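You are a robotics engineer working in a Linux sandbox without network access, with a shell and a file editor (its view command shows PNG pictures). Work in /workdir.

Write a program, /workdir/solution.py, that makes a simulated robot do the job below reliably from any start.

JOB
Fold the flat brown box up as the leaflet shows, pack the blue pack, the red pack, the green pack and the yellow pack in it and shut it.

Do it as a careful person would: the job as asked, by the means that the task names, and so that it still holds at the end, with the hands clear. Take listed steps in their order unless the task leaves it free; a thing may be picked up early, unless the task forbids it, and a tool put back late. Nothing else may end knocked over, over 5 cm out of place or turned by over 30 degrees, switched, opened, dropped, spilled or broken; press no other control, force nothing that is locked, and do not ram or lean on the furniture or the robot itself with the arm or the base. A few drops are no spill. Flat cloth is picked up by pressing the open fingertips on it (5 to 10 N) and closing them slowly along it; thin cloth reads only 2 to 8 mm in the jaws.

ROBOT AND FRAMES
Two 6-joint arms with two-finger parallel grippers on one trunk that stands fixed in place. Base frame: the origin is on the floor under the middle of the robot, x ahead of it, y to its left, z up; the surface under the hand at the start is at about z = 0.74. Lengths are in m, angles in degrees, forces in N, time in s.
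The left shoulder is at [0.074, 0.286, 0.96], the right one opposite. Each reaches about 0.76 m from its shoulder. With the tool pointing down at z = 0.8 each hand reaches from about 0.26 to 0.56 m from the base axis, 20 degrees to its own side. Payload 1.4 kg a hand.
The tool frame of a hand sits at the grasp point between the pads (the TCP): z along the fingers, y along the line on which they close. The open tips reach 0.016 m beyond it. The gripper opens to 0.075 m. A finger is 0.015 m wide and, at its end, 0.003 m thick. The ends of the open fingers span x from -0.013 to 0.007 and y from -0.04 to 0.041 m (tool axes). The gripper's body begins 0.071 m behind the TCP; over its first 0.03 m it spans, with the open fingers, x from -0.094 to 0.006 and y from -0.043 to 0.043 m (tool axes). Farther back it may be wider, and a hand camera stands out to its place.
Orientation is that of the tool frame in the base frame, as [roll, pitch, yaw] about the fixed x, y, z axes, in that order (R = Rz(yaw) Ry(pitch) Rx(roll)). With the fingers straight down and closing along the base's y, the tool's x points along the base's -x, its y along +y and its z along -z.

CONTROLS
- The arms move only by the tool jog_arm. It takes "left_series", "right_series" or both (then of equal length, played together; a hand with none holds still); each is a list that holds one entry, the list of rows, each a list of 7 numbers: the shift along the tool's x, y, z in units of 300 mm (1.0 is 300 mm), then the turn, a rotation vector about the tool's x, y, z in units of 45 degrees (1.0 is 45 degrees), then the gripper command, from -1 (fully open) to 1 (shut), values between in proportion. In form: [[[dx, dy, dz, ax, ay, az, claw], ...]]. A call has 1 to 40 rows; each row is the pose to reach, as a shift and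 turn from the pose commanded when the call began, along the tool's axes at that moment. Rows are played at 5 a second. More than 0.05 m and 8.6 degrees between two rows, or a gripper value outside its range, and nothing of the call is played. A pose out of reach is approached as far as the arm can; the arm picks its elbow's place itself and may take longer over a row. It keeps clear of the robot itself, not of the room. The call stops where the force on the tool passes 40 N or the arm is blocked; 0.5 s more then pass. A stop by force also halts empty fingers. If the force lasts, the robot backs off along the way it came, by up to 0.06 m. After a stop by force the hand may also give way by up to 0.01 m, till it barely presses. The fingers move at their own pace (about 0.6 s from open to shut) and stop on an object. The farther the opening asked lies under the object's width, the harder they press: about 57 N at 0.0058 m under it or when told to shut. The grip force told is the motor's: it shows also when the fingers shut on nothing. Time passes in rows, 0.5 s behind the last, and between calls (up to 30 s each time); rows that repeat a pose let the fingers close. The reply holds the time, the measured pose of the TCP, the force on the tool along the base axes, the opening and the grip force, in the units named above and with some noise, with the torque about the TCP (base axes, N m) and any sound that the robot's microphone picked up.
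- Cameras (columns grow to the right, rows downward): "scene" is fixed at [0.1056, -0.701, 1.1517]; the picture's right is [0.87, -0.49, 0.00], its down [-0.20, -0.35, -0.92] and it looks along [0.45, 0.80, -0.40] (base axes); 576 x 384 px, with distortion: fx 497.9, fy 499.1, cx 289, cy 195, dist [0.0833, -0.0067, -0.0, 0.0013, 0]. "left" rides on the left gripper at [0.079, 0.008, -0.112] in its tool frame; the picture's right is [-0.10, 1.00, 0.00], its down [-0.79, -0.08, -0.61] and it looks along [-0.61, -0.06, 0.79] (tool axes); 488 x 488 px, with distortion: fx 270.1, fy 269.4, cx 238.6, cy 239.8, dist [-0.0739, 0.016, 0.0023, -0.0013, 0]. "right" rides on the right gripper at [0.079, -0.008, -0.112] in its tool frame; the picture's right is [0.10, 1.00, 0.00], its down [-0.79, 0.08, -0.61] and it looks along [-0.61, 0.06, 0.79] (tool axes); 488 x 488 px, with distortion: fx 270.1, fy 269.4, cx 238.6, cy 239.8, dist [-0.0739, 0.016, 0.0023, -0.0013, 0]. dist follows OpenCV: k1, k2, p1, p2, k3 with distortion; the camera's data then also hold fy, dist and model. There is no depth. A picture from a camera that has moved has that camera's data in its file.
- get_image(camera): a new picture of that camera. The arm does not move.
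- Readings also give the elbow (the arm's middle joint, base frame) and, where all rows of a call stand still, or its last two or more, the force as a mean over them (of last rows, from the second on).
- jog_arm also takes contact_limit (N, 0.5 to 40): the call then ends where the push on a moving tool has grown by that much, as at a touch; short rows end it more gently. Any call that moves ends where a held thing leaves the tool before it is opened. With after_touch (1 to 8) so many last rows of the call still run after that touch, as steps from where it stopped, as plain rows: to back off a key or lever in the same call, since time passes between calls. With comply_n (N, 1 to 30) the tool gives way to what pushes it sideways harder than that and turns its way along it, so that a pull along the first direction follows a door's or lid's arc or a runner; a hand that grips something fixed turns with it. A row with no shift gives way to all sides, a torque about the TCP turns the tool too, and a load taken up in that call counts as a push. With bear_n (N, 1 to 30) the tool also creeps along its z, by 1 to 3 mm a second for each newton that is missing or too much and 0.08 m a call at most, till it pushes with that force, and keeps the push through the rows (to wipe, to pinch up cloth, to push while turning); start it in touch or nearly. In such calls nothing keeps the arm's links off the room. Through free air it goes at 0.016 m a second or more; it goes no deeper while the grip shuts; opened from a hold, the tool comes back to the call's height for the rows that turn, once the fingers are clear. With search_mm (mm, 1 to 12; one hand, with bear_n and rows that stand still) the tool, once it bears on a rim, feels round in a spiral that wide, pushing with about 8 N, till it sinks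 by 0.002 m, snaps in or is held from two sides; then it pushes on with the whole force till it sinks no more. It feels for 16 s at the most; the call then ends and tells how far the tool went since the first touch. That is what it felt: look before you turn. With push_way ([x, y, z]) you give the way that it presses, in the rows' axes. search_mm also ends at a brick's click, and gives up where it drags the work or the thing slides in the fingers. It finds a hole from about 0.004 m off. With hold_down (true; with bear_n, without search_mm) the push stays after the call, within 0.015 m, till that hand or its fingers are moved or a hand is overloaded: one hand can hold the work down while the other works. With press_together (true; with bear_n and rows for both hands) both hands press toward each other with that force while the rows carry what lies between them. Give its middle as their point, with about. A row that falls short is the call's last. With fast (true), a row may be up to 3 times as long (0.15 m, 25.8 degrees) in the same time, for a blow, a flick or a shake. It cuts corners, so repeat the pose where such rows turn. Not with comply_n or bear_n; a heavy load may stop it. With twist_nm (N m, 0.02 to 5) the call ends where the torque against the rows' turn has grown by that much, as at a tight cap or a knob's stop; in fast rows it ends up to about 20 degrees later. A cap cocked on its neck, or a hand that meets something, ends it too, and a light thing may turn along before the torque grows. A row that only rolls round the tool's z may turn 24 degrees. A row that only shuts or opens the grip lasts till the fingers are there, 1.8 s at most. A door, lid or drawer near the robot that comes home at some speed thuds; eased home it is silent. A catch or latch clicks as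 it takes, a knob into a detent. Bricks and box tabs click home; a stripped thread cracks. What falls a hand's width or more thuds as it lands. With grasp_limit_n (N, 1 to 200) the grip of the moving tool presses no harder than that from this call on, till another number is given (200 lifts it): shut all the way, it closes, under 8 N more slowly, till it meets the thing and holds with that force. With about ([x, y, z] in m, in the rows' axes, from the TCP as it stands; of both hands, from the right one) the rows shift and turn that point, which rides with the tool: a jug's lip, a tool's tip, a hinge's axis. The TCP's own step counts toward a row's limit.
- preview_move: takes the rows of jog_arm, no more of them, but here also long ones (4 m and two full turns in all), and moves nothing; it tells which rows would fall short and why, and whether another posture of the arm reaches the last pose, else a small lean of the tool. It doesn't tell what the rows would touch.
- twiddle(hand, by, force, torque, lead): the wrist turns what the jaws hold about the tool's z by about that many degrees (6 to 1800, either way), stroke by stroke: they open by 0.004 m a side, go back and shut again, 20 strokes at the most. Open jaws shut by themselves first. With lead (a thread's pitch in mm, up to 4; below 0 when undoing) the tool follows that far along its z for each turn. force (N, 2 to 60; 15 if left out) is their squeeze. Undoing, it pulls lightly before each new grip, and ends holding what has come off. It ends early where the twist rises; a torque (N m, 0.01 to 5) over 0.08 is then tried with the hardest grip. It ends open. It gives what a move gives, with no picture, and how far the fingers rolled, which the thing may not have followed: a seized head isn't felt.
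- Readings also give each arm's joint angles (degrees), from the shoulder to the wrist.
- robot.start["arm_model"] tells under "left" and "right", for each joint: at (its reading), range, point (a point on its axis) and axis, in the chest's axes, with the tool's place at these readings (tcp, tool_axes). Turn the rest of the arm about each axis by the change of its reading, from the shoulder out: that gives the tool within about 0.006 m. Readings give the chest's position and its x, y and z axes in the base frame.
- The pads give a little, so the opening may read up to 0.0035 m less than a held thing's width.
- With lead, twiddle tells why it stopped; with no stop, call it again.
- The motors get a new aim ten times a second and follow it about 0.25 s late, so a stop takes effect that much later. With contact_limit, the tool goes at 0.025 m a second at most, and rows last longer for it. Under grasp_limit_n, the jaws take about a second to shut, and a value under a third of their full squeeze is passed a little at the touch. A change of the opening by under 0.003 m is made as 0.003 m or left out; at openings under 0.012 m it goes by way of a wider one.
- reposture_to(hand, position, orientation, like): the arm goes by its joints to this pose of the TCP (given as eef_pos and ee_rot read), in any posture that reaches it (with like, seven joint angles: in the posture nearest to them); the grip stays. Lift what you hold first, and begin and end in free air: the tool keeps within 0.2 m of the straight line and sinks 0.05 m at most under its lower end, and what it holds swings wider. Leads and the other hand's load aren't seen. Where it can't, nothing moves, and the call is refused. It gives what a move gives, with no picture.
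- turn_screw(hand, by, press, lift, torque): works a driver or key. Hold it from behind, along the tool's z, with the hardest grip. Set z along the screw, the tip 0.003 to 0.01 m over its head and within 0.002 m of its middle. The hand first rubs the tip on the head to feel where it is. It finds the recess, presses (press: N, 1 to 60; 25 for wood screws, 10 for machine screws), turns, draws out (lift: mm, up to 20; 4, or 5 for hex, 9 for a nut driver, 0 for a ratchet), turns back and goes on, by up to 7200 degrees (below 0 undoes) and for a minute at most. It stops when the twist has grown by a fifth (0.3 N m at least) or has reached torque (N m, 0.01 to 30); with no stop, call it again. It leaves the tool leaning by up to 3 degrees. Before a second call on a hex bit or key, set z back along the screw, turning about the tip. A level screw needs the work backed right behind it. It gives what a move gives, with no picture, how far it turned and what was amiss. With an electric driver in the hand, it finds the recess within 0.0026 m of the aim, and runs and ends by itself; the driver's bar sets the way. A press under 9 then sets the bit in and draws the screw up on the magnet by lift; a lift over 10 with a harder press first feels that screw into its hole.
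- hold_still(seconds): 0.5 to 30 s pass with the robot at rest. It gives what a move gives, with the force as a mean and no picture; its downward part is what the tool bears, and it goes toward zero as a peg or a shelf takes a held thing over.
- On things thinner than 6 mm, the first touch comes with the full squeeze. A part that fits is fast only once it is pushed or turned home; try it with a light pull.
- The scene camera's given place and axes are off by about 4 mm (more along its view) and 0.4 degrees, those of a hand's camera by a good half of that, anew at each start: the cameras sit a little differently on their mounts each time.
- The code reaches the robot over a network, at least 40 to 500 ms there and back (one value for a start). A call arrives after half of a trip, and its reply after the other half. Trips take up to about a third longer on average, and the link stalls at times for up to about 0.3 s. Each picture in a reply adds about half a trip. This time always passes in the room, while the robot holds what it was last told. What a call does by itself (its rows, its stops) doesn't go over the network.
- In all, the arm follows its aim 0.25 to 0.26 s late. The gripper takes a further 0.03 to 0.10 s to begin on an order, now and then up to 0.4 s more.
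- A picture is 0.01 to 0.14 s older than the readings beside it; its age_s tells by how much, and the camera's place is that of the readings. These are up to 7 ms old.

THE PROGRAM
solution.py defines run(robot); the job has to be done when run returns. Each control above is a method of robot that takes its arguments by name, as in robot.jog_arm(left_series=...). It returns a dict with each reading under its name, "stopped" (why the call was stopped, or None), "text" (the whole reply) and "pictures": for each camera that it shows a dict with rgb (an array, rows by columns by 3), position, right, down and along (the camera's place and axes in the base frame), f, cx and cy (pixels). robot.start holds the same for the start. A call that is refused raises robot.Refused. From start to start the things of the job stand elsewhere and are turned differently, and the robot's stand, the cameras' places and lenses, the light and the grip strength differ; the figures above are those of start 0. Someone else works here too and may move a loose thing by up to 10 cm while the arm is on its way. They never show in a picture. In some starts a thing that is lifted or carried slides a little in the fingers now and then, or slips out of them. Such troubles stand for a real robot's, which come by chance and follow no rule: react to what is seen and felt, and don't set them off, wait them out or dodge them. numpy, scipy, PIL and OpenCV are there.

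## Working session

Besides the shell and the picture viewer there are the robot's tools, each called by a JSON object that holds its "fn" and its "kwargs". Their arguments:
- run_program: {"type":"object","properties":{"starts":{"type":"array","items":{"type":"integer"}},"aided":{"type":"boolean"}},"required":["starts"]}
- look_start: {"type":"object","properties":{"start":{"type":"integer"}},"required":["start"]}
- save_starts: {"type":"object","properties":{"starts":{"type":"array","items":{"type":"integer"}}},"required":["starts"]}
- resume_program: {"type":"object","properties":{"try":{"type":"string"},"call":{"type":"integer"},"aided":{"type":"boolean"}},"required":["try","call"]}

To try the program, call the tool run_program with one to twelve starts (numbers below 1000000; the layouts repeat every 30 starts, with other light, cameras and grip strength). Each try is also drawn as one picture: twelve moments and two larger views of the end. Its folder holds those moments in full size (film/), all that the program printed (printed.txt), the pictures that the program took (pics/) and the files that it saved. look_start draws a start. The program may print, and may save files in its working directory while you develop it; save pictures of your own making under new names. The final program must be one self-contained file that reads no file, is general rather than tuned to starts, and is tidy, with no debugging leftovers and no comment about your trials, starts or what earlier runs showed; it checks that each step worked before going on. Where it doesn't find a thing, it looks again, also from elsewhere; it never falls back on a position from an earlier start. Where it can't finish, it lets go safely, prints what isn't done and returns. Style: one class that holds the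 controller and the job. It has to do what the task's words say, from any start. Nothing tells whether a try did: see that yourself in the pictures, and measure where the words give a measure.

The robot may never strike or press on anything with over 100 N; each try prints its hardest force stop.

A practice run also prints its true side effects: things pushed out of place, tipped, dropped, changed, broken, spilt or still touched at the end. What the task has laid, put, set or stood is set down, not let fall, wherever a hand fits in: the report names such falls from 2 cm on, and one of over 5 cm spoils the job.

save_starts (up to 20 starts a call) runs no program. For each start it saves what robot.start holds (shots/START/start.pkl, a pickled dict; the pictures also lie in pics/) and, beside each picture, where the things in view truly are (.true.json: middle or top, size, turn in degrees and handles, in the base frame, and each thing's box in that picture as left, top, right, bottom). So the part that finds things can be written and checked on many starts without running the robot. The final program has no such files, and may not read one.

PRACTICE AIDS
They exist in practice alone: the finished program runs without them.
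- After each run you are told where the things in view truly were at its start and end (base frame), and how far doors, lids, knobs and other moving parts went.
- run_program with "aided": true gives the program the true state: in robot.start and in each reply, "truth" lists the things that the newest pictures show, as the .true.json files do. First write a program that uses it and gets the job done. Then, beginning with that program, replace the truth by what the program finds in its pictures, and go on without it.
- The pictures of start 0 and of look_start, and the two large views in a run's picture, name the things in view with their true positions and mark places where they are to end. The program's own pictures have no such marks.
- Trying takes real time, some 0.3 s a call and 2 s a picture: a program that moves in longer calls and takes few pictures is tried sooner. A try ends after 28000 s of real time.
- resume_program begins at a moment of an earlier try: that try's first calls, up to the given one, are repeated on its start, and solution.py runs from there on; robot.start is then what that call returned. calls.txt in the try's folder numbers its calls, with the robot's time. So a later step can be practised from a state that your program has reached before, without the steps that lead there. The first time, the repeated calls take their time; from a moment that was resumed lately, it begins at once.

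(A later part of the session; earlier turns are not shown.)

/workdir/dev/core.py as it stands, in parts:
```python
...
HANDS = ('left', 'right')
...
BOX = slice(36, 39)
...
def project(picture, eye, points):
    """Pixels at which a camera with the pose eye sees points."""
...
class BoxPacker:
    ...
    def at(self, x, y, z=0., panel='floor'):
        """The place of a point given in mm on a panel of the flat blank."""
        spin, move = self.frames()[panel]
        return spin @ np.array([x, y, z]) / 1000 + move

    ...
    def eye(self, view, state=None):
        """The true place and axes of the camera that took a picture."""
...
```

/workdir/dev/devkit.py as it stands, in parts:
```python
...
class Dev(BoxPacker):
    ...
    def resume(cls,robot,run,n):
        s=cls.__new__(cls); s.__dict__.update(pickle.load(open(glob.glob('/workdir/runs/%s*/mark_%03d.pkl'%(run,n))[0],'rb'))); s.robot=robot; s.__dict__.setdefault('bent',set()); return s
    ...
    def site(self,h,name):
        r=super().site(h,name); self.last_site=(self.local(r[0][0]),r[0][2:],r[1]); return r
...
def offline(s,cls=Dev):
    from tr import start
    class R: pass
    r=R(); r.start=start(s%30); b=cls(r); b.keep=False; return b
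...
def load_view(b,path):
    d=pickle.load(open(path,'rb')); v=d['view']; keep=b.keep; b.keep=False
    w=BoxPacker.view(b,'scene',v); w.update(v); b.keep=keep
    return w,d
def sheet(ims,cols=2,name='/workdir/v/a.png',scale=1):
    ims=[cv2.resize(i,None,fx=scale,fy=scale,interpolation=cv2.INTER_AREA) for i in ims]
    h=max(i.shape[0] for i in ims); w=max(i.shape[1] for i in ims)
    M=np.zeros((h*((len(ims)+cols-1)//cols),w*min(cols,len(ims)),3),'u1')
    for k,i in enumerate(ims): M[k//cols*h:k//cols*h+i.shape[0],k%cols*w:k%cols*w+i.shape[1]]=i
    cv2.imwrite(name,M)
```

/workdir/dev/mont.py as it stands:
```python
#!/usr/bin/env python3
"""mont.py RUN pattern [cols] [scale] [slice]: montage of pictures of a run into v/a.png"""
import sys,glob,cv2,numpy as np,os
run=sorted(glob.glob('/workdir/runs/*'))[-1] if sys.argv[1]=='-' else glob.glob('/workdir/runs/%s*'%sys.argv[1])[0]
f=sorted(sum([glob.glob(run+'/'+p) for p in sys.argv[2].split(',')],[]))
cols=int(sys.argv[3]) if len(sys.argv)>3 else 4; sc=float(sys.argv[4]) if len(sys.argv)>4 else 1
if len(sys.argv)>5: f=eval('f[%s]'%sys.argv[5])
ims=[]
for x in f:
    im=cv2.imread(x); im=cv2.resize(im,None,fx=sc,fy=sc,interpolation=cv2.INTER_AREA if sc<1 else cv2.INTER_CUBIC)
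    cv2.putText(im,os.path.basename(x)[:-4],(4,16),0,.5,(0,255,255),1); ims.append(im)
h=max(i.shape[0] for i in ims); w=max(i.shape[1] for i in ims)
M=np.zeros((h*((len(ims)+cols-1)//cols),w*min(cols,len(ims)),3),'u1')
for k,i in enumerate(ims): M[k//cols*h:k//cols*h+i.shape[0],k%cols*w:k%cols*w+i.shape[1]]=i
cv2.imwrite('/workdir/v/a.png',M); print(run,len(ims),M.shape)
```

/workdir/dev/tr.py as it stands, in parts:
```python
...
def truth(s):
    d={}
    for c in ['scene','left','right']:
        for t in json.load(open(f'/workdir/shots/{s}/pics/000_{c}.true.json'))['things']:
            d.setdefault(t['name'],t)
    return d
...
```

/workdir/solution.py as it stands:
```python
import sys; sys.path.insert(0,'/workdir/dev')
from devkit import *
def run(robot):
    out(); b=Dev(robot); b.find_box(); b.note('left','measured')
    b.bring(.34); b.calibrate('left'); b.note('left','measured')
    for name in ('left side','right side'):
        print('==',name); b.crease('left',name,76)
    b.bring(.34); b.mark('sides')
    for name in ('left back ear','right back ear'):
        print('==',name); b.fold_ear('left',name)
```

```bash
cd /workdir; sed -n 325,580p dev/core.py
```

```text
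    # ---------------------------------------------------------------- the box as a model

    def frames(self, state=None):
        """For each panel, the turn and shift that take it from the flat blank to where it is."""
        state = self.state if state is None else state
        x, y, yaw = state[BOX]
        frames = {'floor': (rotation(Z * yaw), np.array([x, y, TABLE]))}
        for name in FLAPS:
            parent, way, crease, _ = PANELS[name]
            pivot = way * crease / 1000 + Z * CARD / 2
            fold = rotation(np.cross(way, Z) * state[FOLD[name]])
            spin, move = frames[parent]
            frames[name] = (spin @ fold, spin @ (pivot - fold @ pivot) + move)
        return frames

    def at(self, x, y, z=0., panel='floor'):
        """The place of a point given in mm on a panel of the flat blank."""
        spin, move = self.frames()[panel]
        return spin @ np.array([x, y, z]) / 1000 + move

    def way(self, direction):
        return rotation(Z * self.state[BOX][2]) @ direction

    def fold(self, name):
        return np.degrees(self.state[FOLD[name]])

    # ---------------------------------------------------------------- seeing

    def view(self, camera, picture=None):
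        """Take a picture and sort its pixels into card, dark things and the rest."""
        view = dict(picture or self.call('get_image', camera=camera)['pictures'][camera], camera=camera)
        if camera != 'scene':
            view['joints'] = self.read_joints(camera)
            view['play'] = PLAY * self.lag[camera] / LAG
        raw = view['rgb'].astype('f4')
        smooth = cv2.GaussianBlur(raw, (0, 0), 1)
        warmth = (smooth[..., 0] - smooth[..., 2]) / (smooth[..., 0] + smooth[..., 2] + 10)
        bright = smooth.max(2)
        grey = (np.ptp(smooth, axis=2) < .2 * bright) & (bright > np.percentile(bright, 55))
        balance = np.median(smooth[grey], 0) if grey.sum() > 500 else np.ones(3)
        view['colour'] = smooth * (balance.mean() / balance).astype('f4')
        red, green, blue = view['colour'].transpose(2, 0, 1)
        warmth = (red - blue) / (red + blue + 15)
        hue = (red - green) / np.maximum(red - blue, 1)
        card = (warmth > .11) & (warmth < .55) & (hue > .25) & (hue < .75)
        level = np.percentile(red[card], 70) if card.sum() > 200 else 150
        dark = ((bright < .36 * level) & (warmth < .2)).astype('u1')
        dark = cv2.morphologyEx(dark, cv2.MORPH_OPEN, np.ones((5, 5), 'u1'))
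        card &= dark == 0
        ratio = np.median(raw[card, 2] / np.maximum(raw[card, 0], 1)) if card.any() else .6
        view['card'], view['dark'] = card.astype('f4'), cv2.dilate(dark, np.ones((5, 5), 'u1')).astype('f4')
        view['greyness'] = cv2.GaussianBlur(raw[..., 2] - ratio * raw[..., 0], (0, 0), .7) / (level * (1 - ratio))
        return view

    def eye(self, view, state=None):
        """The true place and axes of the camera that took a picture."""
        state = self.state if state is None else state
        camera, place = view['camera'], np.array(view['position'])
        axes = Rotation.from_matrix(np.c_[view['right'], view['down'], view['along']]).as_matrix()
        if camera != 'scene':
            read = self.chain(camera, view['joints'])
            true = self.chain(camera, view['joints'] - view['play'] + state[OFFSET[camera]])
            spin = true[1] @ read[1].T
            place, axes = true[0] + spin @ (place - read[0]) + state[SHIFT[camera]], spin @ axes
        mount = state[MOUNT[camera]]
        return place + axes @ mount[:3], axes @ rotation(mount[3:])

    def outline(self, view, eye, frames):
        """The box's shape in a picture, as a mask."""
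        mask = np.zeros(view['card'].shape, 'u1')
        for name, points, _ in RIMS:
            spin, move = frames[name]
            for side in (-CARD / 2, CARD / 2):
                pixels = project(view, eye, (points + Z * side) @ spin.T + move)
                cv2.fillPoly(mask, [np.round(pixels * 8).astype('i4')], 1, shift=3)
        return mask

    def edges(self, view, eye, state):
        """Points of the box's outline in a picture.

        Gives their pixels, the outward normal at each, and how far each moves along it
        for a shift and turn of the camera and for a change of the box's own state.
        """
        frames = self.frames(state)
        names = np.concatenate([[name] * len(points) for name, points, _ in RIMS])
        points = np.vstack([points @ frames[name][0].T + frames[name][1] for name, points, _ in RIMS])
        outward = np.vstack([normals @ frames[name][0].T for name, _, normals in RIMS])
        up = np.vstack([np.tile(frames[name][0][:, 2], (len(normals), 1)) for name, _, normals in RIMS])
        pixels = project(view, eye, points)
        slope = np.stack([project(view, eye, points + axis * 1e-4) - pixels for axis in (X, Y, Z)], -1) * 1e4
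        along = np.einsum('nij,nj->ni', slope, np.cross(up, outward))
        normal = unit(along[:, ::-1] * [1, -1] + 1e-9)
        gradient = np.einsum('ni,nij->nj', normal, slope)
        sign = np.sign((gradient * outward).sum(1))[:, None]
        normal, gradient = normal * sign, gradient * sign
        points = points + up * np.sign((gradient * up).sum(1))[:, None] * CARD / 2
        pixels = project(view, eye, points)
        mask = self.outline(view, eye, frames)
        keep = (points - eye[0]) @ eye[1][:, 2] > .04
        for reach in (2.5, 5):
            keep &= sample(mask, pixels + normal * reach, 1) == 0
        names, points, pixels, normal, gradient = (a[keep] for a in (names, points, pixels, normal, gradient))
        own = np.zeros((len(points), SIZE))
        own[:, BOX] = np.c_[gradient[:, :2], np.cross(points - frames['floor'][1], gradient)[:, 2]]
        for name in FLAPS:
            moved, flap = names == name, name
            while flap != 'floor':
                parent, way, crease, _ = PANELS[flap]
                spin, move = frames[flap]
                pivot = spin @ (way * crease / 1000 + Z * CARD / 2) + move
                own[moved, FOLD[flap]] = np.cross(points[moved] - pivot, gradient[moved]) @ spin @ np.cross(way, Z)
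                flap = parent
        return pixels, normal, -np.c_[gradient, np.cross(points - eye[0], gradient)], own

    def twists(self, view):
        """How the camera of a picture shifts and turns with each part of the state."""
        place, axes = self.eye(view)
        twists = np.zeros((6, SIZE))
        for part in (MOUNT, OFFSET, SHIFT):
            for i in range(SIZE)[part.get(view['camera'], slice(0))]:
                other = self.eye(view, self.state + np.eye(SIZE)[i] * 1e-5)
                twists[:, i] = np.r_[other[0] - place, rotation_vector(other[1] @ axes.T)] * 1e5
        return twists

    def seek_edge(self, view, pixels, normal, reach):
        """How far along their normals the card's edge lies from these pixels, and where it was found."""
        offsets = np.arange(-reach - 1, reach + 1.1, .5)
        line = pixels[:, None] + offsets[:, None] * normal[:, None]
        level = sample(view['greyness'], line, np.nan)
        rise = np.nan_to_num(level[:, 2:] - level[:, :-2])
        line, offsets = line[:, 1:-1], offsets[1:-1]
        valid = sample(view['card'], line - 3 * normal[:, None]) * (1 - sample(view['dark'], line, 1))
        score = rise * valid / (1 + (offsets / reach) ** 2)
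        rows, best = np.arange(len(pixels)), score[:, 1:-1].argmax(1) + 1
        a, b, c = (rise[rows, best + i] for i in (-1, 0, 1))
        miss = offsets[best] + np.clip(.25 * (a - c) / np.minimum(a - 2 * b + c, -1e-6), -.5, .5)
        return miss, score[rows, best] > .05

    def fit(self, views, known, start):
        """Refine the state by the box's outline in pictures.

        The state's covariance is given, and each picture's camera is allowed a small error of its
        own. Gives the share of the outline that agrees in each, the new state and its covariance.
        """
        size = SIZE + 6 * len(views)
        doubt = np.diag(np.r_[np.zeros(SIZE), np.tile([.0007] * 3 + [.003] * 3, len(views))] ** 2)
        doubt[:SIZE, :SIZE] = known
        prior = np.pad(self.state, (0, size - SIZE))
        state = np.pad(start, (0, size - SIZE))
        twists = [np.c_[self.twists(view), np.eye(6, size - SIZE, 6 * i)] for i, view in enumerate(views)]
        for wide in (30, 20, 13, 8, 5, 3, 3):
            parts = []
            for i, view in enumerate(views):
                reach = max(3, wide * .4) if view['camera'] == 'scene' else wide
                (place, axes), own_error = self.eye(view, state), state[SIZE + 6 * i:]
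                pixels, normal, by_camera, own = self.edges(
                    view, (place + own_error[:3], rotation(own_error[3:6]) @ axes), state)
                noise = np.hypot(.7, .0007 * np.linalg.norm(by_camera[:, :3], axis=1)) * max(1, reach / 5)
                parts.append((by_camera @ twists[i] + np.pad(own, ((0, 0), (0, size - SIZE))),
                              *self.seek_edge(view, pixels, normal, reach), noise,
                              np.full(len(own), .4 + reach / 5), sample(view['dark'], pixels, 1) < .5,
                              np.full(len(own), i)))
            slopes, miss, found, noise, slack, visible, source = map(np.concatenate, zip(*parts))
            step = np.zeros(size)
            for _ in range(4):
                weighted = slopes.T * found / noise ** 2 / (1 + ((miss - slopes @ step) / slack) ** 2)
                after = np.linalg.solve(np.eye(size) + doubt @ weighted @ slopes, doubt)
                step = prior - state + after @ weighted @ (miss + slopes @ (state - prior))
            state = state + step
        agreed = found & (np.abs(miss - slopes @ step) < 1.3)
        shares = [agreed[source == i].sum() / max(visible[source == i].sum(), 40) for i in range(len(views))]
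        return shares, state[:SIZE], (after + after.T)[:SIZE, :SIZE] / 2

    def overlap(self, view, state):
        """How well the box's shape covers the card in a picture."""
        mask = self.outline(view, self.eye(view, state), self.frames(state))
        return (mask * (view['card'] - .5) * (1 - view['dark'])).sum()

    def measure(self, views, names=(), learn=False, span=(-10, 110)):
        """Find the box and the angles of the named flaps anew. Tells whether the pictures agree.

        With learn, they also correct what is known of the cameras and the arms.
        """
        spread = np.zeros(SIZE)
        spread[BOX] = .01, .01, .08
        for name in FLAPS:
            spread[FOLD[name]] = np.radians(10 if name in names else 3 if name in self.bent else 0)
        known, before = np.diag(spread ** 2), self.state.copy()
        if learn:
            known[:BOX.start, :BOX.start] = self.doubt
        found = before
        for _ in range(2):
            for name in names:
                trials = np.tile(found, (25, 1))
                trials[:, FOLD[name]] = np.radians(np.linspace(*span, 25))
                found = max(trials, key=lambda trial: sum(self.overlap(view, trial) for view in views))
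                self.state[FOLD[name]] = found[FOLD[name]]
            shares, found, after = self.fit(views, known, found)
        self.note(shares, 'shares')
        good = np.median([share for share, view in zip(shares, views) if view['camera'] != 'scene']) > .5
        self.state = found if good else before
        if good and learn:
            self.doubt = after[:BOX.start, :BOX.start]
        return good

    def search(self, views, radius, turns):
        """Look for the box within a radius of where it was, by its shape as cast on the table."""
        cell, half = .005, 90
        ticks = np.arange(-half - int(radius / cell), half + int(radius / cell) + 1) * cell
        centre = self.at(0, 0)
        ground = centre + np.stack([*np.meshgrid(ticks, ticks), np.zeros((len(ticks),) * 2)], -1)
        sights = []
        for view in views:
            eye = self.eye(view)
            seen = sample((view['card'] - .5) * (1 - view['dark']), project(view, eye, ground))
            sights.append((eye[0], (seen * ((ground - eye[0]) @ eye[1][:, 2] > .05)).astype('f4')))
        found = []
        for angle in turns:
            trial = self.state.copy()
            trial[BOX][2] += np.radians(angle)
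            frames, score = self.frames(trial), 0
            for place, seen in sights:
                shape = np.zeros((2 * half + 1,) * 2, 'f4')
                for name, points, _ in RIMS:
                    rays = points @ frames[name][0].T + frames[name][1] - place
                    cast = place + rays * (TABLE + CARD - place[2]) / np.minimum(rays[:, 2:], -.02) - centre
                    cv2.fillPoly(shape, [np.round(cast[:, :2] / cell + half).astype('i4')], 1)
                score = score + cv2.matchTemplate(seen, shape, cv2.TM_CCORR)
            _, best, _, corner = cv2.minMaxLoc(score)
            trial[BOX][:2] += (np.array(corner) - int(radius / cell)) * cell
            found.append((best, trial))
        self.state = max(found, key=lambda entry: entry[0])[1]

    def sight_fingertips(self, hand, views):
        """Correct a hand camera's mount by where the open fingertips show in its pictures."""
        def expected(state):
            tip, axes = self.pose(hand, views[0]['joints'] - views[0]['play'])
            tips = tip + np.array([[.006, -.0396, 0], [.006, .0396, 0]]) @ axes.T
            return project(views[0], self.eye(views[0], state), tips)

        grid, seen = np.mgrid[-24:24:.25, -24:24:.25][::-1].transpose(1, 2, 0), []
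        for view in views:
            image, tips = cv2.GaussianBlur(view['rgb'].astype('f4').max(2), (0, 0), .6), []
            for guess in expected(self.state):
                patch = sample(image, guess + grid)
                light, dark = np.median(patch[:30]), np.percentile(patch[-20:], 10)
                parts = cv2.connectedComponents((patch < (light + dark) / 2).astype('u1'))[1]
                finger = parts == np.bincount(parts[-1], minlength=2)[1:].argmax() + 1
                top = finger.any(1).argmax()
                if top > 0 and light > 2 * dark:
                    tips.append(guess + [grid[top:top + 12][finger[top:top + 12], 0].mean(), grid[top, 0, 1]])
            if len(tips) == 2:
                seen.append(tips)
        if len(seen) > 2:
            slopes = np.zeros((4, BOX.start))
            for i in range(SIZE)[MOUNT[hand]]:
```

```bash
cd /workdir; ls start0 start0/pics; ls runs | tail -12; ls runs/037_start14 | head -50; cat runs/037_start14/out.txt | head -120
```

```text
start0:
pics

start0/pics:
000_left.json
000_left.png
000_right.json
000_right.png
000_scene.json
000_scene.png
027_start9
028_start14
029_start14
030_start14
031_start14
032_start14
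033_start14
034_start14
035_start14
036_start14
037_start14
037_start16
calls.txt
film
film.png
mark_020.pkl
mark_026.pkl
mark_032.pkl
mark_038.pkl
mark_047.pkl
mark_054.pkl
mark_060.pkl
mark_072.pkl
mark_079.pkl
mark_085.pkl
mark_097.pkl
mark_103.pkl
mark_111.pkl
mark_119.pkl
mark_127.pkl
mark_135.pkl
mark_143.pkl
mark_151.pkl
out.txt
pics
printed.txt
solution.py
view_000_left.pkl
view_000_right.pkl
view_000_scene.pkl
view_003_right.pkl
view_005_right.pkl
view_007_right.pkl
view_009_right.pkl
view_010_scene.pkl
view_013_left.pkl
view_015_left.pkl
view_017_left.pkl
view_019_left.pkl
view_020_scene.pkl
view_025_left.pkl
view_026_scene.pkl
view_031_left.pkl
view_032_scene.pkl
view_037_left.pkl
view_038_scene.pkl
view_040_left.pkl
view_042_left.pkl
view_044_left.pkl
view_046_left.pkl
view_047_scene.pkl
view_053_left.pkl
    20 true ([0.405, 0.094, 0.741], -2.0, 0) 
    est [0.94 0.95 0.98 0.93 1.  ] [0.4024 0.0916] -1.8 
    26 true ([0.404, 0.252, 0.742], 3.0, 0) 
    est [0.98 0.99] [0.4018 0.2507] 3.0 
    32 true ([0.404, 0.304, 0.742], 4.0, 0) 
    est [0.97 0.98] [0.4027 0.3018] 4.0 
    38 true ([0.405, 0.325, 0.742], 4.0, 0) 
    est [0.94 0.98] [0.4037 0.3236] 3.6 
    47 true ([0.405, 0.325, 0.742], 4.0, 0) 
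    est [0.94 0.96 1.01 0.96 0.98] [0.4036 0.3235] 3.6 
== left side
top 50 l tip [-106.5    1.4   15.2] err [-10.9   1.4  -4. ] rot [-0.1  2.8  0.3] F [-5. -0. 27.] w 48.1 N 8.1
    51 true ([0.405, 0.325, 0.741], 3.0, 0) LS 50
    54 true ([0.406, 0.325, 0.742], 4.0, 0) LS 25
    est [0.67 0.93] [0.4037 0.3235] 3.8 LS 22 LFE -2 LBE 3
top 56 l tip [-83.3   0.1   4. ] err [  9.1   0.1 -15.2] rot [ 0.8 -1.8  0.8] F [-4. -1. 25.] w 14.1 N 1.4
    57 true ([0.404, 0.325, 0.741], 3.0, 0) LS 135
    60 true ([0.404, 0.325, 0.742], 3.0, 0) LBE -1 LFE -1 LS 66
    est [0.64 0.95] [0.4006 0.3227] 3.7 LS 67 LFE -1 LBE 2
closed 62 l tip [-64.5   1.5   5.9] err [-8.   1.5 -2.3] rot [-0.1  2.2  0.7] F [-4.  1. 26.] w 27.4 N 6.1
    63 true ([0.404, 0.325, 0.741], 3.0, 0) LBE -16 LFE -16 LS 142
flat 64 l tip [-65.9   1.3   5.4] err [-8.7  1.3 -1.2] rot [0.4 2.1 0.2] F [-1.  0. 24.] w 27.2 N 5.3
    65 true ([0.404, 0.325, 0.741], 3.0, 0) LBE -19 LFE -19 LS 145
flat 66 l tip [-66.3   1.3   7.1] err [-8.8  1.3  2.3] rot [0.5 1.9 0.3] F [-1.  1. 27.] w 26.8 N 3.6
    67 true ([0.404, 0.325, 0.741], 3.0, 0) LBE -23 LFE -22 LS 146
flat 68 l tip [-67.1   1.1   8.4] err [-9.5  1.1  4.9] rot [0.5 1.8 0.3] F [-2.  1. 31.] w 26.6 N 2.3
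    69 true ([0.404, 0.325, 0.741], 3.0, 0) LBE -27 LFE -26 LS 148
    72 true ([0.404, 0.325, 0.742], 3.0, 0) LBE -9 LFE -8 LS 86
    est [0.78 0.95] [0.4008 0.3242] 3.5 LS 85 LFE -2 LBE -3
== right side
top 75 l tip [81.5  0.2  5.1] err [-14.1   0.2 -14.1] rot [-1.6  3.  -0.2] F [ 8.  2. 20.] w 40.5 N 0.1
    76 true ([0.398, 0.325, 0.741], 3.0, 0) LS 86 RS 24
    79 true ([0.397, 0.325, 0.742], 3.0, 0) LBE -9 LFE -8 LS 86 RS 24
    est [0.95 0.96] [0.3957 0.3244] 2.9 LS 85 LFE -8 LBE -5 RS 24 RBE -2
top 81 l tip [63.  -0.5 -0.8] err [-28.6  -0.5 -20. ] rot [-0.9  6.   0.3] F [ 4.  1. 23.] w 20.9 N 0.0
    82 true ([0.391, 0.323, 0.741], 2.0, 0) LBE -9 LS 86 RS 120
    85 true ([0.393, 0.323, 0.742], 2.0, 0) LBE -9 LFE -8 LS 86 RS 61
    est [0.96 0.97] [0.3925 0.3229] 2.4 LS 85 LFE -8 LBE -6 RS 63
closed 87 l tip [48.7  1.4  1. ] err [-9.7  1.4 -6.5] rot [-0.8  1.3  0.7] F [ 3.  1. 22.] w 24.1 N 5.6
    88 true ([0.386, 0.322, 0.741], 2.0, 0) LBE -9 LFE -8 LS 86 RFE -12 RS 143 RBE -13
flat 89 l tip [53.7  1.5 -2.2] err [-5.2  1.5 -8.3] rot [0.1 1.  0.8] F [ 1. -0. 25.] w 23.9 N 4.6
    90 true ([0.386, 0.322, 0.741], 2.0, 0) LBE -9 LS 86 RFE -15 RS 142 RBE -15
flat 91 l tip [60.5  0.8 -3.3] err [ 1.3  0.8 -7.9] rot [ 0.1 -0.1  0.3] F [ 2.  0. 23.] w 21.9 N 5.7
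    92 true ([0.386, 0.322, 0.741], 2.0, 0) LS 86 RFE -2 RS 135 RBE -2
flat 93 l tip [66.5  0.2 -3.4] err [ 7.2  0.2 -6.8] rot [-0.1 -1.7  0.1] F [ 2. -0. 24.] w 22.4 N 8.6
    94 true ([0.386, 0.322, 0.741], 2.0, 0) LS 86 RFE -1 RS 113 RBE -1
    97 true ([0.374, 0.32, 0.742], 1.0, 0) LBE -9 LFE -8 LS 86 RFE -1 RS 79 RBE -1
    est [0.93 0.9 ] [0.3724 0.3204] 1.3 LS 86 LFE -8 LBE -6 RS 80 RFE -1 RBE -1
    103 true ([0.395, 0.336, 0.742], 1.0, 0) LBE -9 LFE -8 LS 86 RFE -1 RS 79 RBE -1
    est [0.97 0.96] [0.3937 0.3353] 1.5 LS 87 LFE -7 LBE -8 RS 80 RFE -1 RBE -1
MARK 103 sides t 178.9
== left back ear
swept 106 l tip [-79.7 104.9   5.7] err [-27.2   5.9  -0.1] rot [ 1.6  5.3 -1.8] F [-2.  4. 22.] w 29.6 N 5.8
    107 true ([0.395, 0.336, 0.742], 2.0, 1) LID 3 LBE 22 BW -3 LFE -8 LS 102 RS 79 RBE -1
    111 true ([0.399, 0.335, 0.742], 1.0, 0) LBE 7 LFE -8 LS 86 RFE -1 RS 79 RBE -1
    est [0.92 0.99] [0.3967 0.3353] 1.2 LS 88 LFE -8 LBE -6 RS 80 RFE -1 RBE -3
swept 114 l tip [-75.8 105.3   5.2] err [-23.3   6.3  -0.6] rot [ 1.6  4.4 -2. ] F [-3.  3. 21.] w 30.0 N 5.4
    115 true ([0.398, 0.335, 0.742], 1.0, 1) LID 2 LBE 30 BW -3 LFE -8 LS 99 RS 79 RBE -1
    119 true ([0.4, 0.334, 0.742], 1.0, 0) LBE 14 LFE -8 LS 86 RFE -1 RS 79 RBE -1
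    est [0.94 0.99] [0.3978 0.3349] 1.3 LS 88 LFE -8 LBE -7 RS 80 RFE -2 RBE -4
swept 122 l tip [-69.6 102.8   4.7] err [-17.1   3.8  -1. ] rot [ 1.   2.8 -2.5] F [-2.  4. 22.] w 30.4 N 5.3
    123 true ([0.399, 0.334, 0.742], 1.0, 0) LID 1 LBE 46 BW -1 LFE -8 LS 94 RS 79 RBE -1
    127 true ([0.4, 0.333, 0.742], 1.0, 0) LBE 23 LFE -8 LS 86 RFE -1 RS 79 RBE -1
    est [0.97 0.99] [0.3977 0.3345] 1.5 LS 88 LFE -8 LBE -6 RS 80 RFE -2 RBE -4
swept 130 l tip [-54.6  99.6   3.3] err [-2.1  0.6 -2.4] rot [ 0.7 -0.1 -0.8] F [ 1.  0. 20.] w 27.7 N 0.1
    131 true ([0.399, 0.334, 0.742], 1.0, 0) LBE 70 FW 1 LS 91 RS 79 RBE -1
    135 true ([0.399, 0.334, 0.742], 1.0, 0) LBE 38 LFE -8 FW 1 LS 86 RFE -1 RS 79 RBE -1
    est [0.95 0.98] [0.3967 0.3338] 1.6 LS 88 LFE -8 LBE 15 RS 80 RFE -2 RBE -4
swept 138 l tip [-55.3 100.3   3.4] err [-2.8  1.3 -2.4] rot [ 0.9  0.1 -0.7] F [ 0.  0. 18.] w 27.6 N 0.0
    139 true ([0.397, 0.334, 0.742], 2.0, 0) LBE 71 FW 1 LS 88 RS 79 RBE -1
    143 true ([0.397, 0.334, 0.742], 2.0, 0) LBE 39 LFE -8 FW 1 LS 85 RFE -1 RS 79 RBE -1
    est [0.84 0.98] [0.3949 0.3331] 1.6 LS 88 LFE -8 LBE 25 RS 80 RFE -2 RBE -3
swept 146 l tip [-54.5  99.5   3.6] err [-2.   0.5 -2.2] rot [ 0.6  0.3 -0.9] F [-0.  0. 20.] w 27.9 N 0.1
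    147 true ([0.396, 0.334, 0.742], 2.0, 0) LBE 74 FW 1 LS 88 RS 79 RBE -1
    151 true ([0.396, 0.334, 0.742], 2.0, 0) LBE 42 LFE -8 FW 1 LS 85 RFE -1 RS 79 RBE -1
    est [0.9  0.96] [0.3937 0.3338] 1.7 LS 87 LFE -8 LBE 25 RS 80 RFE -2 RBE -3
```

View /workdir/start0/pics/000_scene.png

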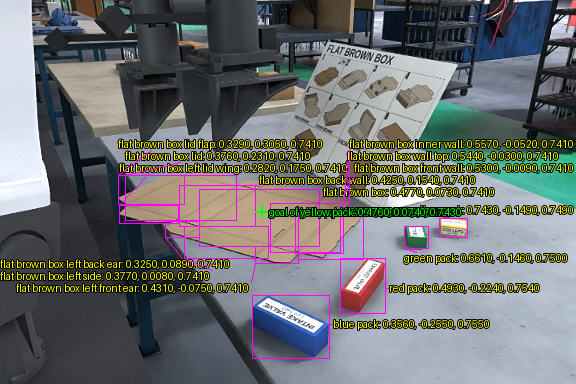

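```bash
cd /workdir; ls runs/037_start14/pics | tail -30; python3 dev/mont.py 037_start14 'pics/1[0-5]*left.png' 4 0.75 '0:12'
```

```text
135_left.json
135_left.png
138_left.json
138_left.png
139_scene.json
139_scene.png
143_left.json
143_left.png
147_left.json
147_left.png
148_scene.json
148_scene.png
152_left.json
152_left.png
156_left.json
156_left.png
157_scene.json
157_scene.png
161_left.json
161_left.png
165_left.json
165_left.png
166_scene.json
166_scene.png
170_left.json
170_left.png
174_left.json
174_left.png
175_scene.json
175_scene.png
/workdir/runs/037_start14 12 (1098, 1464, 3)
```

View /workdir/v/a.png

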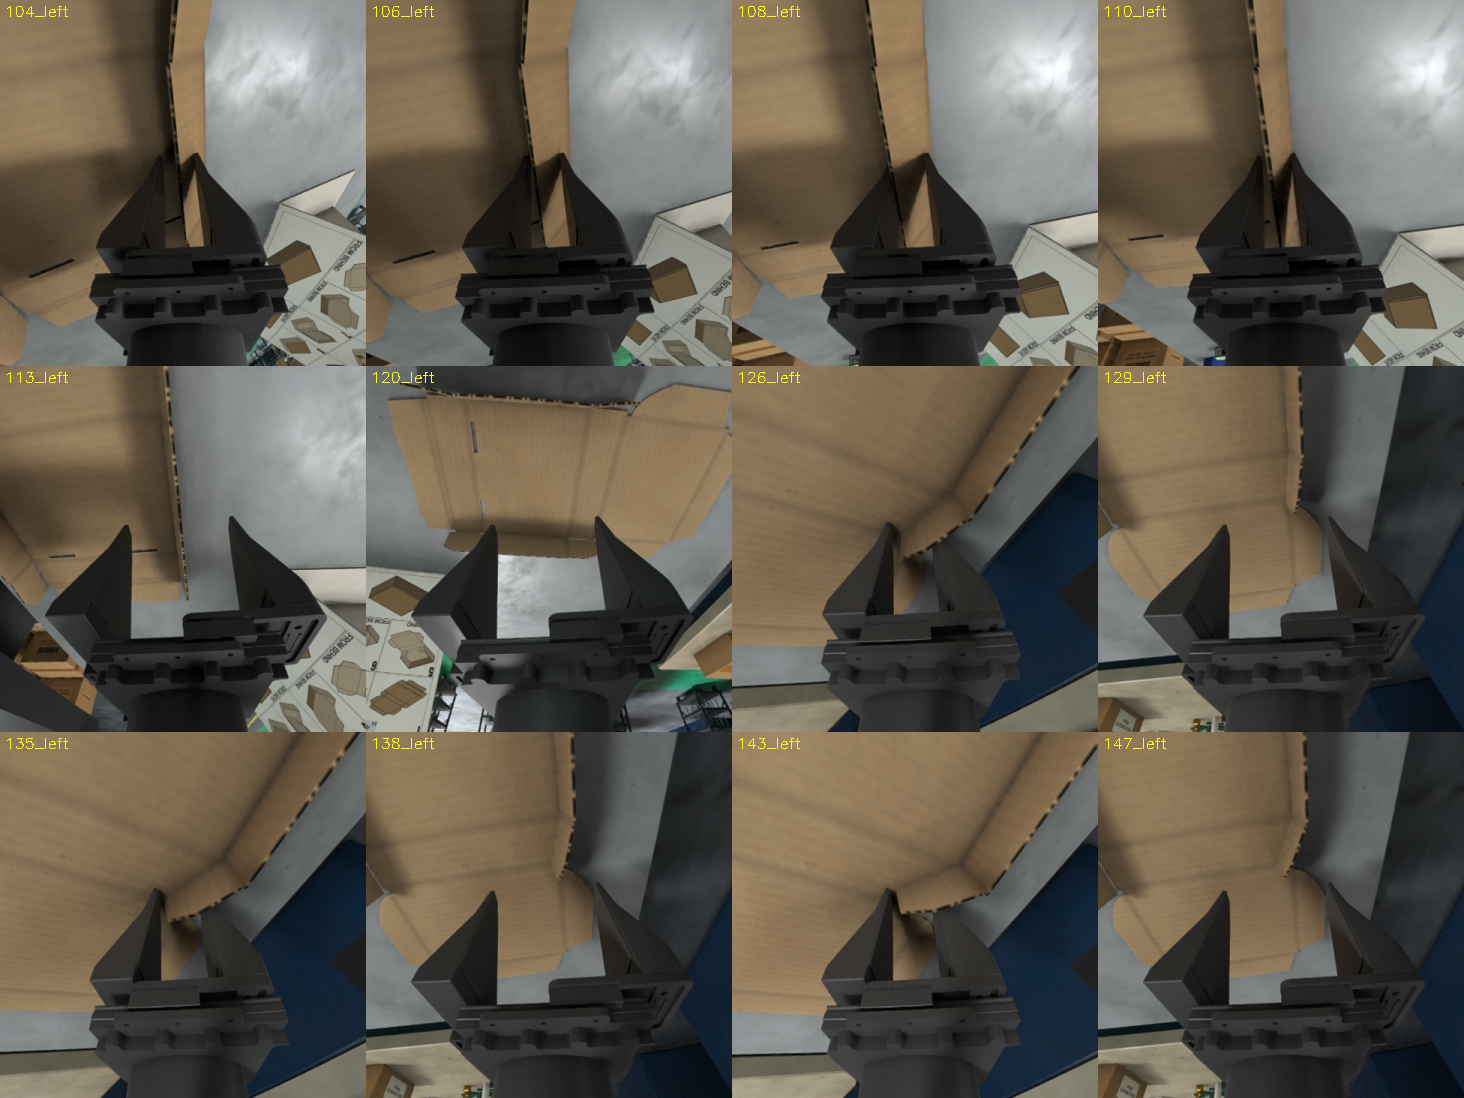

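```bash
cd /workdir; cat runs/035_start14/solution.py; cat runs/035_start14/out.txt; cat runs/036_start14/solution.py; cat runs/036_start14/out.txt | head -40; cat runs/037_start16/out.txt | head -30; sed -n 300,325p dev/core.py
```

```text
import sys; sys.path.insert(0,'/workdir/dev')
from devkit import *
def run(robot):
    out()
    if robot.start['t']<50:
        b=Dev.resume(robot,'028',18); h='left'
        for press,d,a in ((5,[.03,0,0],0),(10,[.03,0,0],0),(20,[0,-.03,0],0),(10,[0,0,0],15),(4,[0,0,0],-15),(10,[-.03,.03,0],0)):
            p=b.at(0,60,3); axes=b.stance(h,[p],-Z,(b.way(X),-b.way(X)))
            b.swing(h,p+.04*Z,axes,WIDE); b.move(left=[(p+Z*z,) for z in (.012,.006,.002,0)]+[(p,None,None,-press*Z)],hold=1); b.show(h,'down')
            d=np.array(d); F=-press*Z+(unit(d)*press*.55 if d.any() else 0); T=Z*np.sign(a)*press*.55*.037
            b.move(left=[(p,axes,None,np.r_[F,T]),(p+d,turn(Z,a)@axes)],step=.005,degrees=2,hold=2); b.show(h,'moved %s %s %s'%(press,d,a))
            b.rise(h,.06); V=[b.view(h),b.view('scene')]; b.take_truth(); b.measure(V); b.angles(); b.est()
        return
    b=Dev.resume(robot,'034',86); b.state[:36]=Dev.resume(robot,'028',18).state[:36]; b.take_truth()
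    b.bent={n for n in FLAPS if 'side' in n or 'ear' in n}
    b.measure([b.look('left',b.at(0,0),.3),b.view('scene')]); b.est()
    for h,holder,end,sg in (('right','left','front',1),('left','right','back',-1)):
        b.park(h)
        b.pin(holder,(0,50*sg),-Y*sg); b.show(holder,'pin')
        for side in ('left','right'):
            name='%s %s ear'%(side,end)
            b.fold_ear(h,name)
            b.measure([b.view(h),b.view('scene')],[name]); b.note(h,'measured')
        b.rise(holder)
down 20 l tip [-0.2 59.9  3.7] err [-0.2 -0.1  0.7] rot [ 0.1 -0.1 -1. ] F [-1.  1.  7.] w 74.9 N 0.1
moved 5 [0.03 0.   0.  ] 0 21 l tip [30.5 59.   3.2] err [ 0.5 -1.9  0.2] rot [-0.5 -0.3 -0.2] F [-4.  0.  5.] w 75.0 N 0.1
   shares [1.   0.98]
    24 true ([0.426, 0.093, 0.741], -2.0, 0) 
    est [0.4228 0.0941] -1.9 
down 26 l tip [-1.9 61.2  2.5] err [-1.9  1.2 -0.5] rot [ 0.5 -0.   0.3] F [-1.  0. 12.] w 74.9 N 0.0
moved 10 [0.03 0.   0.  ] 0 27 l tip [34.  60.4  2.7] err [ 4.1 -0.6 -0.3] rot [ 0.3 -1.1 -0.4] F [-5.  0. 10.] w 75.0 N 0.0
   shares [0.97 0.95]
    30 true ([0.457, 0.092, 0.742], -2.0, 0) 
    est [0.4543 0.0933] -1.8 
down 32 l tip [-4.  58.7  0.8] err [-4.  -1.3 -2.2] rot [-0.4  0.3  0.2] F [-4.  1. 23.] w 74.7 N 0.0
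moved 20 [ 0.   -0.03  0.  ] 0 33 l tip [2.6 7.1 1.2] err [  1.6 -22.9  -1.8] rot [-4.4  0.2 -0.6] F [-1.  8. 19.] w 74.9 N 0.1
   shares [0.96 0.98]
    36 true ([0.46, 0.049, 0.742], -4.0, 0) 
    est [0.457  0.0489] -3.8 
down 38 l tip [-2.8 61.1  2.5] err [-2.8  1.1 -0.5] rot [0.1 0.2 0. ] F [ 1. -1. 13.] w 74.9 N 0.1
moved 10 [0 0 0] 15 39 l tip [-0.7 53.8  1.6] err [-0.7 -6.2 -1.4] rot [-0.5  0.  -1.3] F [-2. -0. 10.] w 74.9 N 0.0
   shares [0.98 0.98]
    42 true ([0.46, 0.05, 0.742], -4.0, 0) 
    est [0.4577 0.0502] -3.5 
down 44 l tip [-0.4 61.1  3.7] err [-0.4  1.1  0.7] rot [-0.1 -0.1  0.2] F [-2.  0.  6.] w 74.9 N 0.1
moved 4 [0 0 0] -15 45 l tip [-0.7 60.4  2.8] err [-0.7  0.5 -0.2] rot [ 0.  -0.1  0.1] F [ 1. -1.  5.] w 74.9 N 0.1
   shares [0.87 0.97]
    48 true ([0.46, 0.05, 0.742], -4.0, 0) 
    est [0.4572 0.0506] -3.6 
down 50 l tip [-0.5 59.8  2.3] err [-0.5 -0.2 -0.7] rot [-0.2  0.1 -0.1] F [-2. -1. 14.] w 74.9 N 0.1
moved 10 [-0.03  0.03  0.  ] 0 51 l tip [-37.3  92.1   2.4] err [-5.5  4.  -0.6] rot [ 1.4  0.6 -0.5] F [ 3. -4. 11.] w 75.0 N 0.0
   shares [0.98 0.98]
    54 true ([0.433, 0.079, 0.742], -3.0, 0) 
    est [0.4299 0.0807] -2.4 
import sys; sys.path.insert(0,'/workdir/dev')
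from devkit import *
def run(robot):
    out()
    if robot.start['t']<50:
        b=Dev.resume(robot,'028',18); h='left'
        for press,d,a in ((5,[.03,0,0],0),(10,[.03,0,0],0),(20,[0,-.03,0],0),(10,[0,0,0],15),(4,[0,0,0],-15),(10,[-.03,.03,0],0)):
            p=b.at(0,60,3); axes=b.stance(h,[p],-Z,(b.way(X),-b.way(X)))
            b.swing(h,p+.04*Z,axes,WIDE); b.move(left=[(p+Z*z,) for z in (.012,.006,.002,0)]+[(p,None,None,-press*Z)],hold=1); b.show(h,'down')
            d=np.array(d); F=-press*Z+(unit(d)*press*.55 if d.any() else 0); T=Z*np.sign(a)*press*.55*.037
            b.move(left=[(p,axes,None,np.r_[F,T]),(p+d,turn(Z,a)@axes)],step=.005,degrees=2,hold=2); b.show(h,'moved %s %s %s'%(press,d,a))
            b.rise(h,.06); V=[b.view(h),b.view('scene')]; b.take_truth(); b.measure(V); b.angles(); b.est()
        return
    b=Dev.resume(robot,'034',86); b.state[:36]=Dev.resume(robot,'028',18).state[:36]; b.take_truth()
    b.bent={n for n in FLAPS if 'side' in n or 'ear' in n}
    b.measure([b.look('left',b.at(0,0),.3),b.view('scene')]); b.est()
    for h,holder,end,sg in (('right','left','front',1),('left','right','back',-1)):
        b.park(h)
        b.pin(holder,(0,50*sg),-Y*sg); b.show(holder,'pin')
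        for side in ('left','right'):
            name='%s %s ear'%(side,end)
            b.fold_ear(h,name)
            b.measure([b.view(h),b.view('scene')],[name]); b.note(h,'measured')
        b.rise(holder)
   shares [0.88 0.95]
    est [0.3708 0.0943] -6.9 LS 87 LFE -8 LBE -7 RS 80 RFE -1 RBE -1
pin 92 l tip [-6.  50.4  3.1] err [-6.   0.4 -1.9] rot [-0.   0.9  0.6] F [-2.  3. 24.] w 74.9 N 0.0
swept 94 r tip [-91.3 -77.7  34.1] err [0. 0. 0.] rot [0. 0. 0.] F [-3. -7.  2.] w 0.0 N 34.5
    95 true ([0.374, 0.095, 0.742], -7.0, 0) LS 100 LFE 13 LBE -8 FW -1 IW 1 RS 80 RBE -1
   shares [0.74 0.91]
    98 true ([0.374, 0.094, 0.741], -7.0, 0) LS 86 LFE 1 LBE -8 IW 1 RS 80 RFE -1 RBE -1
    est [0.3705 0.0935] -7.1 LS 87 LFE 3 LBE -7 RS 79 RFE -1
MARK 98  t 177.3
swept 100 r tip [ 87.  -43.5  31.3] err [0. 0. 0.] rot [0. 0. 0.] F [-3. -2.  0.] w 0.0 N 34.5
    101 true ([0.374, 0.094, 0.741], -7.0, 0) LS 86 LBE -8 FW 1 WT 1 IW 1 RS 80 RFE -1 RBE -1
   shares [0.91 0.91]
    104 true ([0.374, 0.094, 0.741], -7.0, 0) LS 86 LFE 1 LBE -8 FW 1 WT 1 IW 1 RS 80 RFE -1 RBE -1
    est [0.3732 0.0927] -7.2 LS 86 LBE -8 RS 81 RBE 1
MARK 104  t 190.5
pin 108 r tip [ -4.3 -58.9  -3.3] err [-4.3 -8.9 -8.3] rot [-2.2  0.6 -0.2] F [-3. -0. 22.] w 74.7 N 0.0
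  call 110 None ['left hand out of reach, approached as far as the arm can: row 18 (row 18: the arm would meet the other arm; short by 0.008 m and 0.0 degrees)']
    20 true ([0.441, 0.141, 0.741], 46.0, 0) 
    est [0.94 0.96 0.92 0.96 0.92] [0.4469 0.1393] 46.3 
    29 true ([0.469, 0.296, 0.742], 43.0, 0) 
    est [0.93 0.95 0.98] [0.4759 0.2961] 43.8 
    38 true ([0.474, 0.356, 0.742], 38.0, 0) 
    est [0.93 0.95 0.96] [0.4813 0.3554] 38.6 
    44 true ([0.469, 0.358, 0.742], 31.0, 0) 
    est [0.94 0.99] [0.477  0.3562] 31.2 
    50 true ([0.464, 0.354, 0.742], 24.0, 0) 
    est [0.93 1.  ] [0.4713 0.3524] 24.3 
    56 true ([0.459, 0.351, 0.742], 18.0, 0) 
    est [0.93 1.  ] [0.4664 0.3494] 19.0 
    62 true ([0.454, 0.352, 0.742], 14.0, 0) 
    est [0.94 1.  ] [0.4611 0.3504] 14.1 
    68 true ([0.449, 0.349, 0.742], 10.0, 0) 
    est [0.93 1.  ] [0.456  0.3466] 10.3 
                for hand in rows:
                    self.joints[hand] = self.sent[hand] = self.read_joints(hand)
                    self.lag[hand], self.aim[hand] = np.zeros(6), (self.aim[hand][0], np.zeros(6))
                raise Trouble('a move was cut short: %s' % (reply['stopped'] or 'out of reach'))
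        for hand in rows:
            if not self.aim[hand][1].any():
                read = self.read_joints(hand)
                self.lag[hand] = np.clip(self.sent[hand] - read, -LAG, LAG)
                self.joints[hand] = read - PLAY * self.lag[hand] / LAG

    def grasp_point(self, hand, joints):
        tip, axes, _, _ = self.chain(hand, joints)
        return tip - TIP * axes[:, 2], axes

    def swing(self, hand, tip, axes, opening=None, hold=0):
        """Go to a pose through free air, by the joints."""
        goal, start = self.posture(hand, tip, axes), self.joints[hand]
        if goal is None:
            raise Trouble('the %s hand does not reach %s' % (hand, tip.round(3)))
        count = int(np.abs((goal - start) * [1.5, 1.5, 1.5, 1, 1, .5]).max() / .12) + 1
        opening = self.aim[hand][0] if opening is None else opening
        parts = np.arange(1, count + 1) / count
        self.play({hand: [(start + (goal - start) * part, opening, np.zeros(6)) for part in parts]},
                  hold, fast=True)

    # ---------------------------------------------------------------- the box as a model
```

```bash
cd /workdir/dev; cat tr.py; cat > an7.py <<'E'
from devkit import *
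from tr import truth
for s in range(30):
    b=offline(s); T=truth(s)
    T={t['name']:t for t in T} if isinstance(T,list) else T
    t=T['flat brown box']; b.state[BOX]=t['centre'][0],t['centre'][1],np.radians(t['yaw'])
    row=[]
    for h in HANDS:
        for n in ('left side','right side'):
            try: st,tilt=b.site(h,n); row.append('%s/%s %d/%d'%(h[0],n[0],tilt,st[3]))
            except Trouble: row.append('-')
    lf=[v for k,v in T.items() if 'leaflet' in k]
    print(s,t['centre'][:2],t['yaw'],row,[(l['centre'],l.get('yaw'),l.get('size')) for l in lf])
E
python3 an7.py
```

```text
import json, numpy as np, pickle
def truth(s):
    d={}
    for c in ['scene','left','right']:
        for t in json.load(open(f'/workdir/shots/{s}/pics/000_{c}.true.json'))['things']:
            d.setdefault(t['name'],t)
    return d
def start(s): return pickle.load(open(f'/workdir/shots/{s}/start.pkl','rb'))
0 [0.477, 0.073] 33.0 ['l/l 36/0', 'l/r 36/-10', '-', '-'] []
1 [0.413, 0.143] 153.0 ['l/l 36/0', 'l/r 36/0', 'r/l 36/20', 'r/r 36/-10'] []
2 [0.476, 0.093] -10.0 ['l/l 36/20', '-', 'r/l 36/-20', '-'] []
3 [0.463, 0.147] -2.0 ['l/l 36/0', '-', 'r/l 24/-20', '-'] []
4 [0.49, 0.014] 0.0 ['l/l 30/20', '-', 'r/l 30/-20', '-'] []
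5 [0.481, 0.143] 23.0 ['l/l 36/0', 'l/r 36/-10', '-', '-'] []
6 [0.376, 0.165] -12.0 ['l/l 36/0', 'l/r 36/0', 'r/l 36/-20', '-'] []
7 [0.496, 0.138] 12.0 ['l/l 36/10', 'l/r 36/-20', '-', '-'] []
8 [0.431, 0.177] -7.0 ['l/l 36/0', 'l/r 36/0', 'r/l 30/-20', '-'] []
9 [0.475, 0.093] 9.0 ['l/l 36/10', 'l/r 36/-10', 'r/l 24/-20', '-'] []
10 [0.412, 0.234] -18.0 ['l/l 36/0', 'l/r 36/0', '-', '-'] []
11 [0.495, 0.164] -13.0 ['l/l 30/0', '-', '-', '-'] []
12 [0.434, 0.06] -6.0 ['l/l 36/0', 'l/r 36/-20', 'r/l 36/-20', '-'] []
13 [0.476, 0.086] -19.0 ['l/l 30/10', '-', 'r/l 36/-20', '-'] []
14 [0.405, 0.094] -2.0 ['l/l 36/0', 'l/r 36/0', 'r/l 36/-20', '-'] []
15 [0.418, 0.19] 30.0 ['l/l 36/0', 'l/r 36/0', '-', '-'] []
16 [0.441, 0.141] 46.0 ['l/l 36/0', 'l/r 36/0', '-', '-'] []
17 [0.441, 0.08] 10.0 ['l/l 36/0', 'l/r 36/-10', 'r/l 30/-20', '-'] []
18 [0.534, 0.173] 43.0 ['l/l 36/10', 'l/r 36/-20', '-', '-'] []
19 [0.394, 0.084] 19.0 ['l/l 36/0', 'l/r 36/0', 'r/l 36/-20', '-'] []
20 [0.465, 0.172] -16.0 ['l/l 36/20', '-', 'r/l 24/-20', '-'] []
21 [0.527, 0.224] 21.0 ['l/l 36/20', '-', '-', '-'] []
22 [0.453, 0.222] -10.0 ['l/l 36/0', '-', '-', '-'] []
23 [0.496, 0.146] -172.0 ['-', 'l/r 36/10', '-', '-'] []
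24 [0.481, -0.014] 3.0 ['l/l 36/20', '-', 'r/l 36/-20', '-'] []
25 [0.472, 0.164] -21.0 ['l/l 36/-20', '-', 'r/l 24/-20', '-'] []
26 [0.54, 0.18] 30.0 ['l/l 36/10', '-', '-', '-'] []
27 [0.514, 0.248] -11.0 ['l/l 30/0', '-', '-', '-'] []
28 [0.43, 0.207] 3.0 ['l/l 36/0', 'l/r 36/0', '-', '-'] []
29 [0.453, 0.057] -30.0 ['l/l 30/10', '-', 'r/l 36/-10', 'r/r 36/20'] []
```

```bash
cd /workdir/dev; ls ../runs/037_start14/view_1*; cat > an8.py <<'E'
from devkit import *
b=Dev.resume(None,'037_start14',151); b.keep=False
ims=[]
for n in (110,126,150):
    v,d=load_view(b,'/workdir/runs/037_start14/view_%03d_left.pkl'%n)
    ims.append(cv2.resize(v['rgb'][0:300,100:400,::-1],None,fx=2,fy=2,interpolation=cv2.INTER_CUBIC))
for n in (111,127,151):
    v,d=load_view(b,'/workdir/runs/037_start14/view_%03d_scene.pkl'%n)
    p=project(v,b.eye(v),b.at(0,40,0)).astype(int); print(p)
    ims.append(cv2.resize(v['rgb'][max(0,p[1]-100):p[1]+100,max(0,p[0]-100):p[0]+100,::-1],None,fx=3,fy=3,interpolation=cv2.INTER_CUBIC))
sheet(ims,3)
E
python3 an8.py
```

```text
../runs/037_start14/view_102_left.pkl
../runs/037_start14/view_103_scene.pkl
../runs/037_start14/view_110_left.pkl
../runs/037_start14/view_111_scene.pkl
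../runs/037_start14/view_118_left.pkl
../runs/037_start14/view_119_scene.pkl
../runs/037_start14/view_126_left.pkl
../runs/037_start14/view_127_scene.pkl
../runs/037_start14/view_134_left.pkl
../runs/037_start14/view_135_scene.pkl
../runs/037_start14/view_142_left.pkl
../runs/037_start14/view_143_scene.pkl
../runs/037_start14/view_150_left.pkl
../runs/037_start14/view_151_scene.pkl
[262 177]
[262 177]
[262 177]
```

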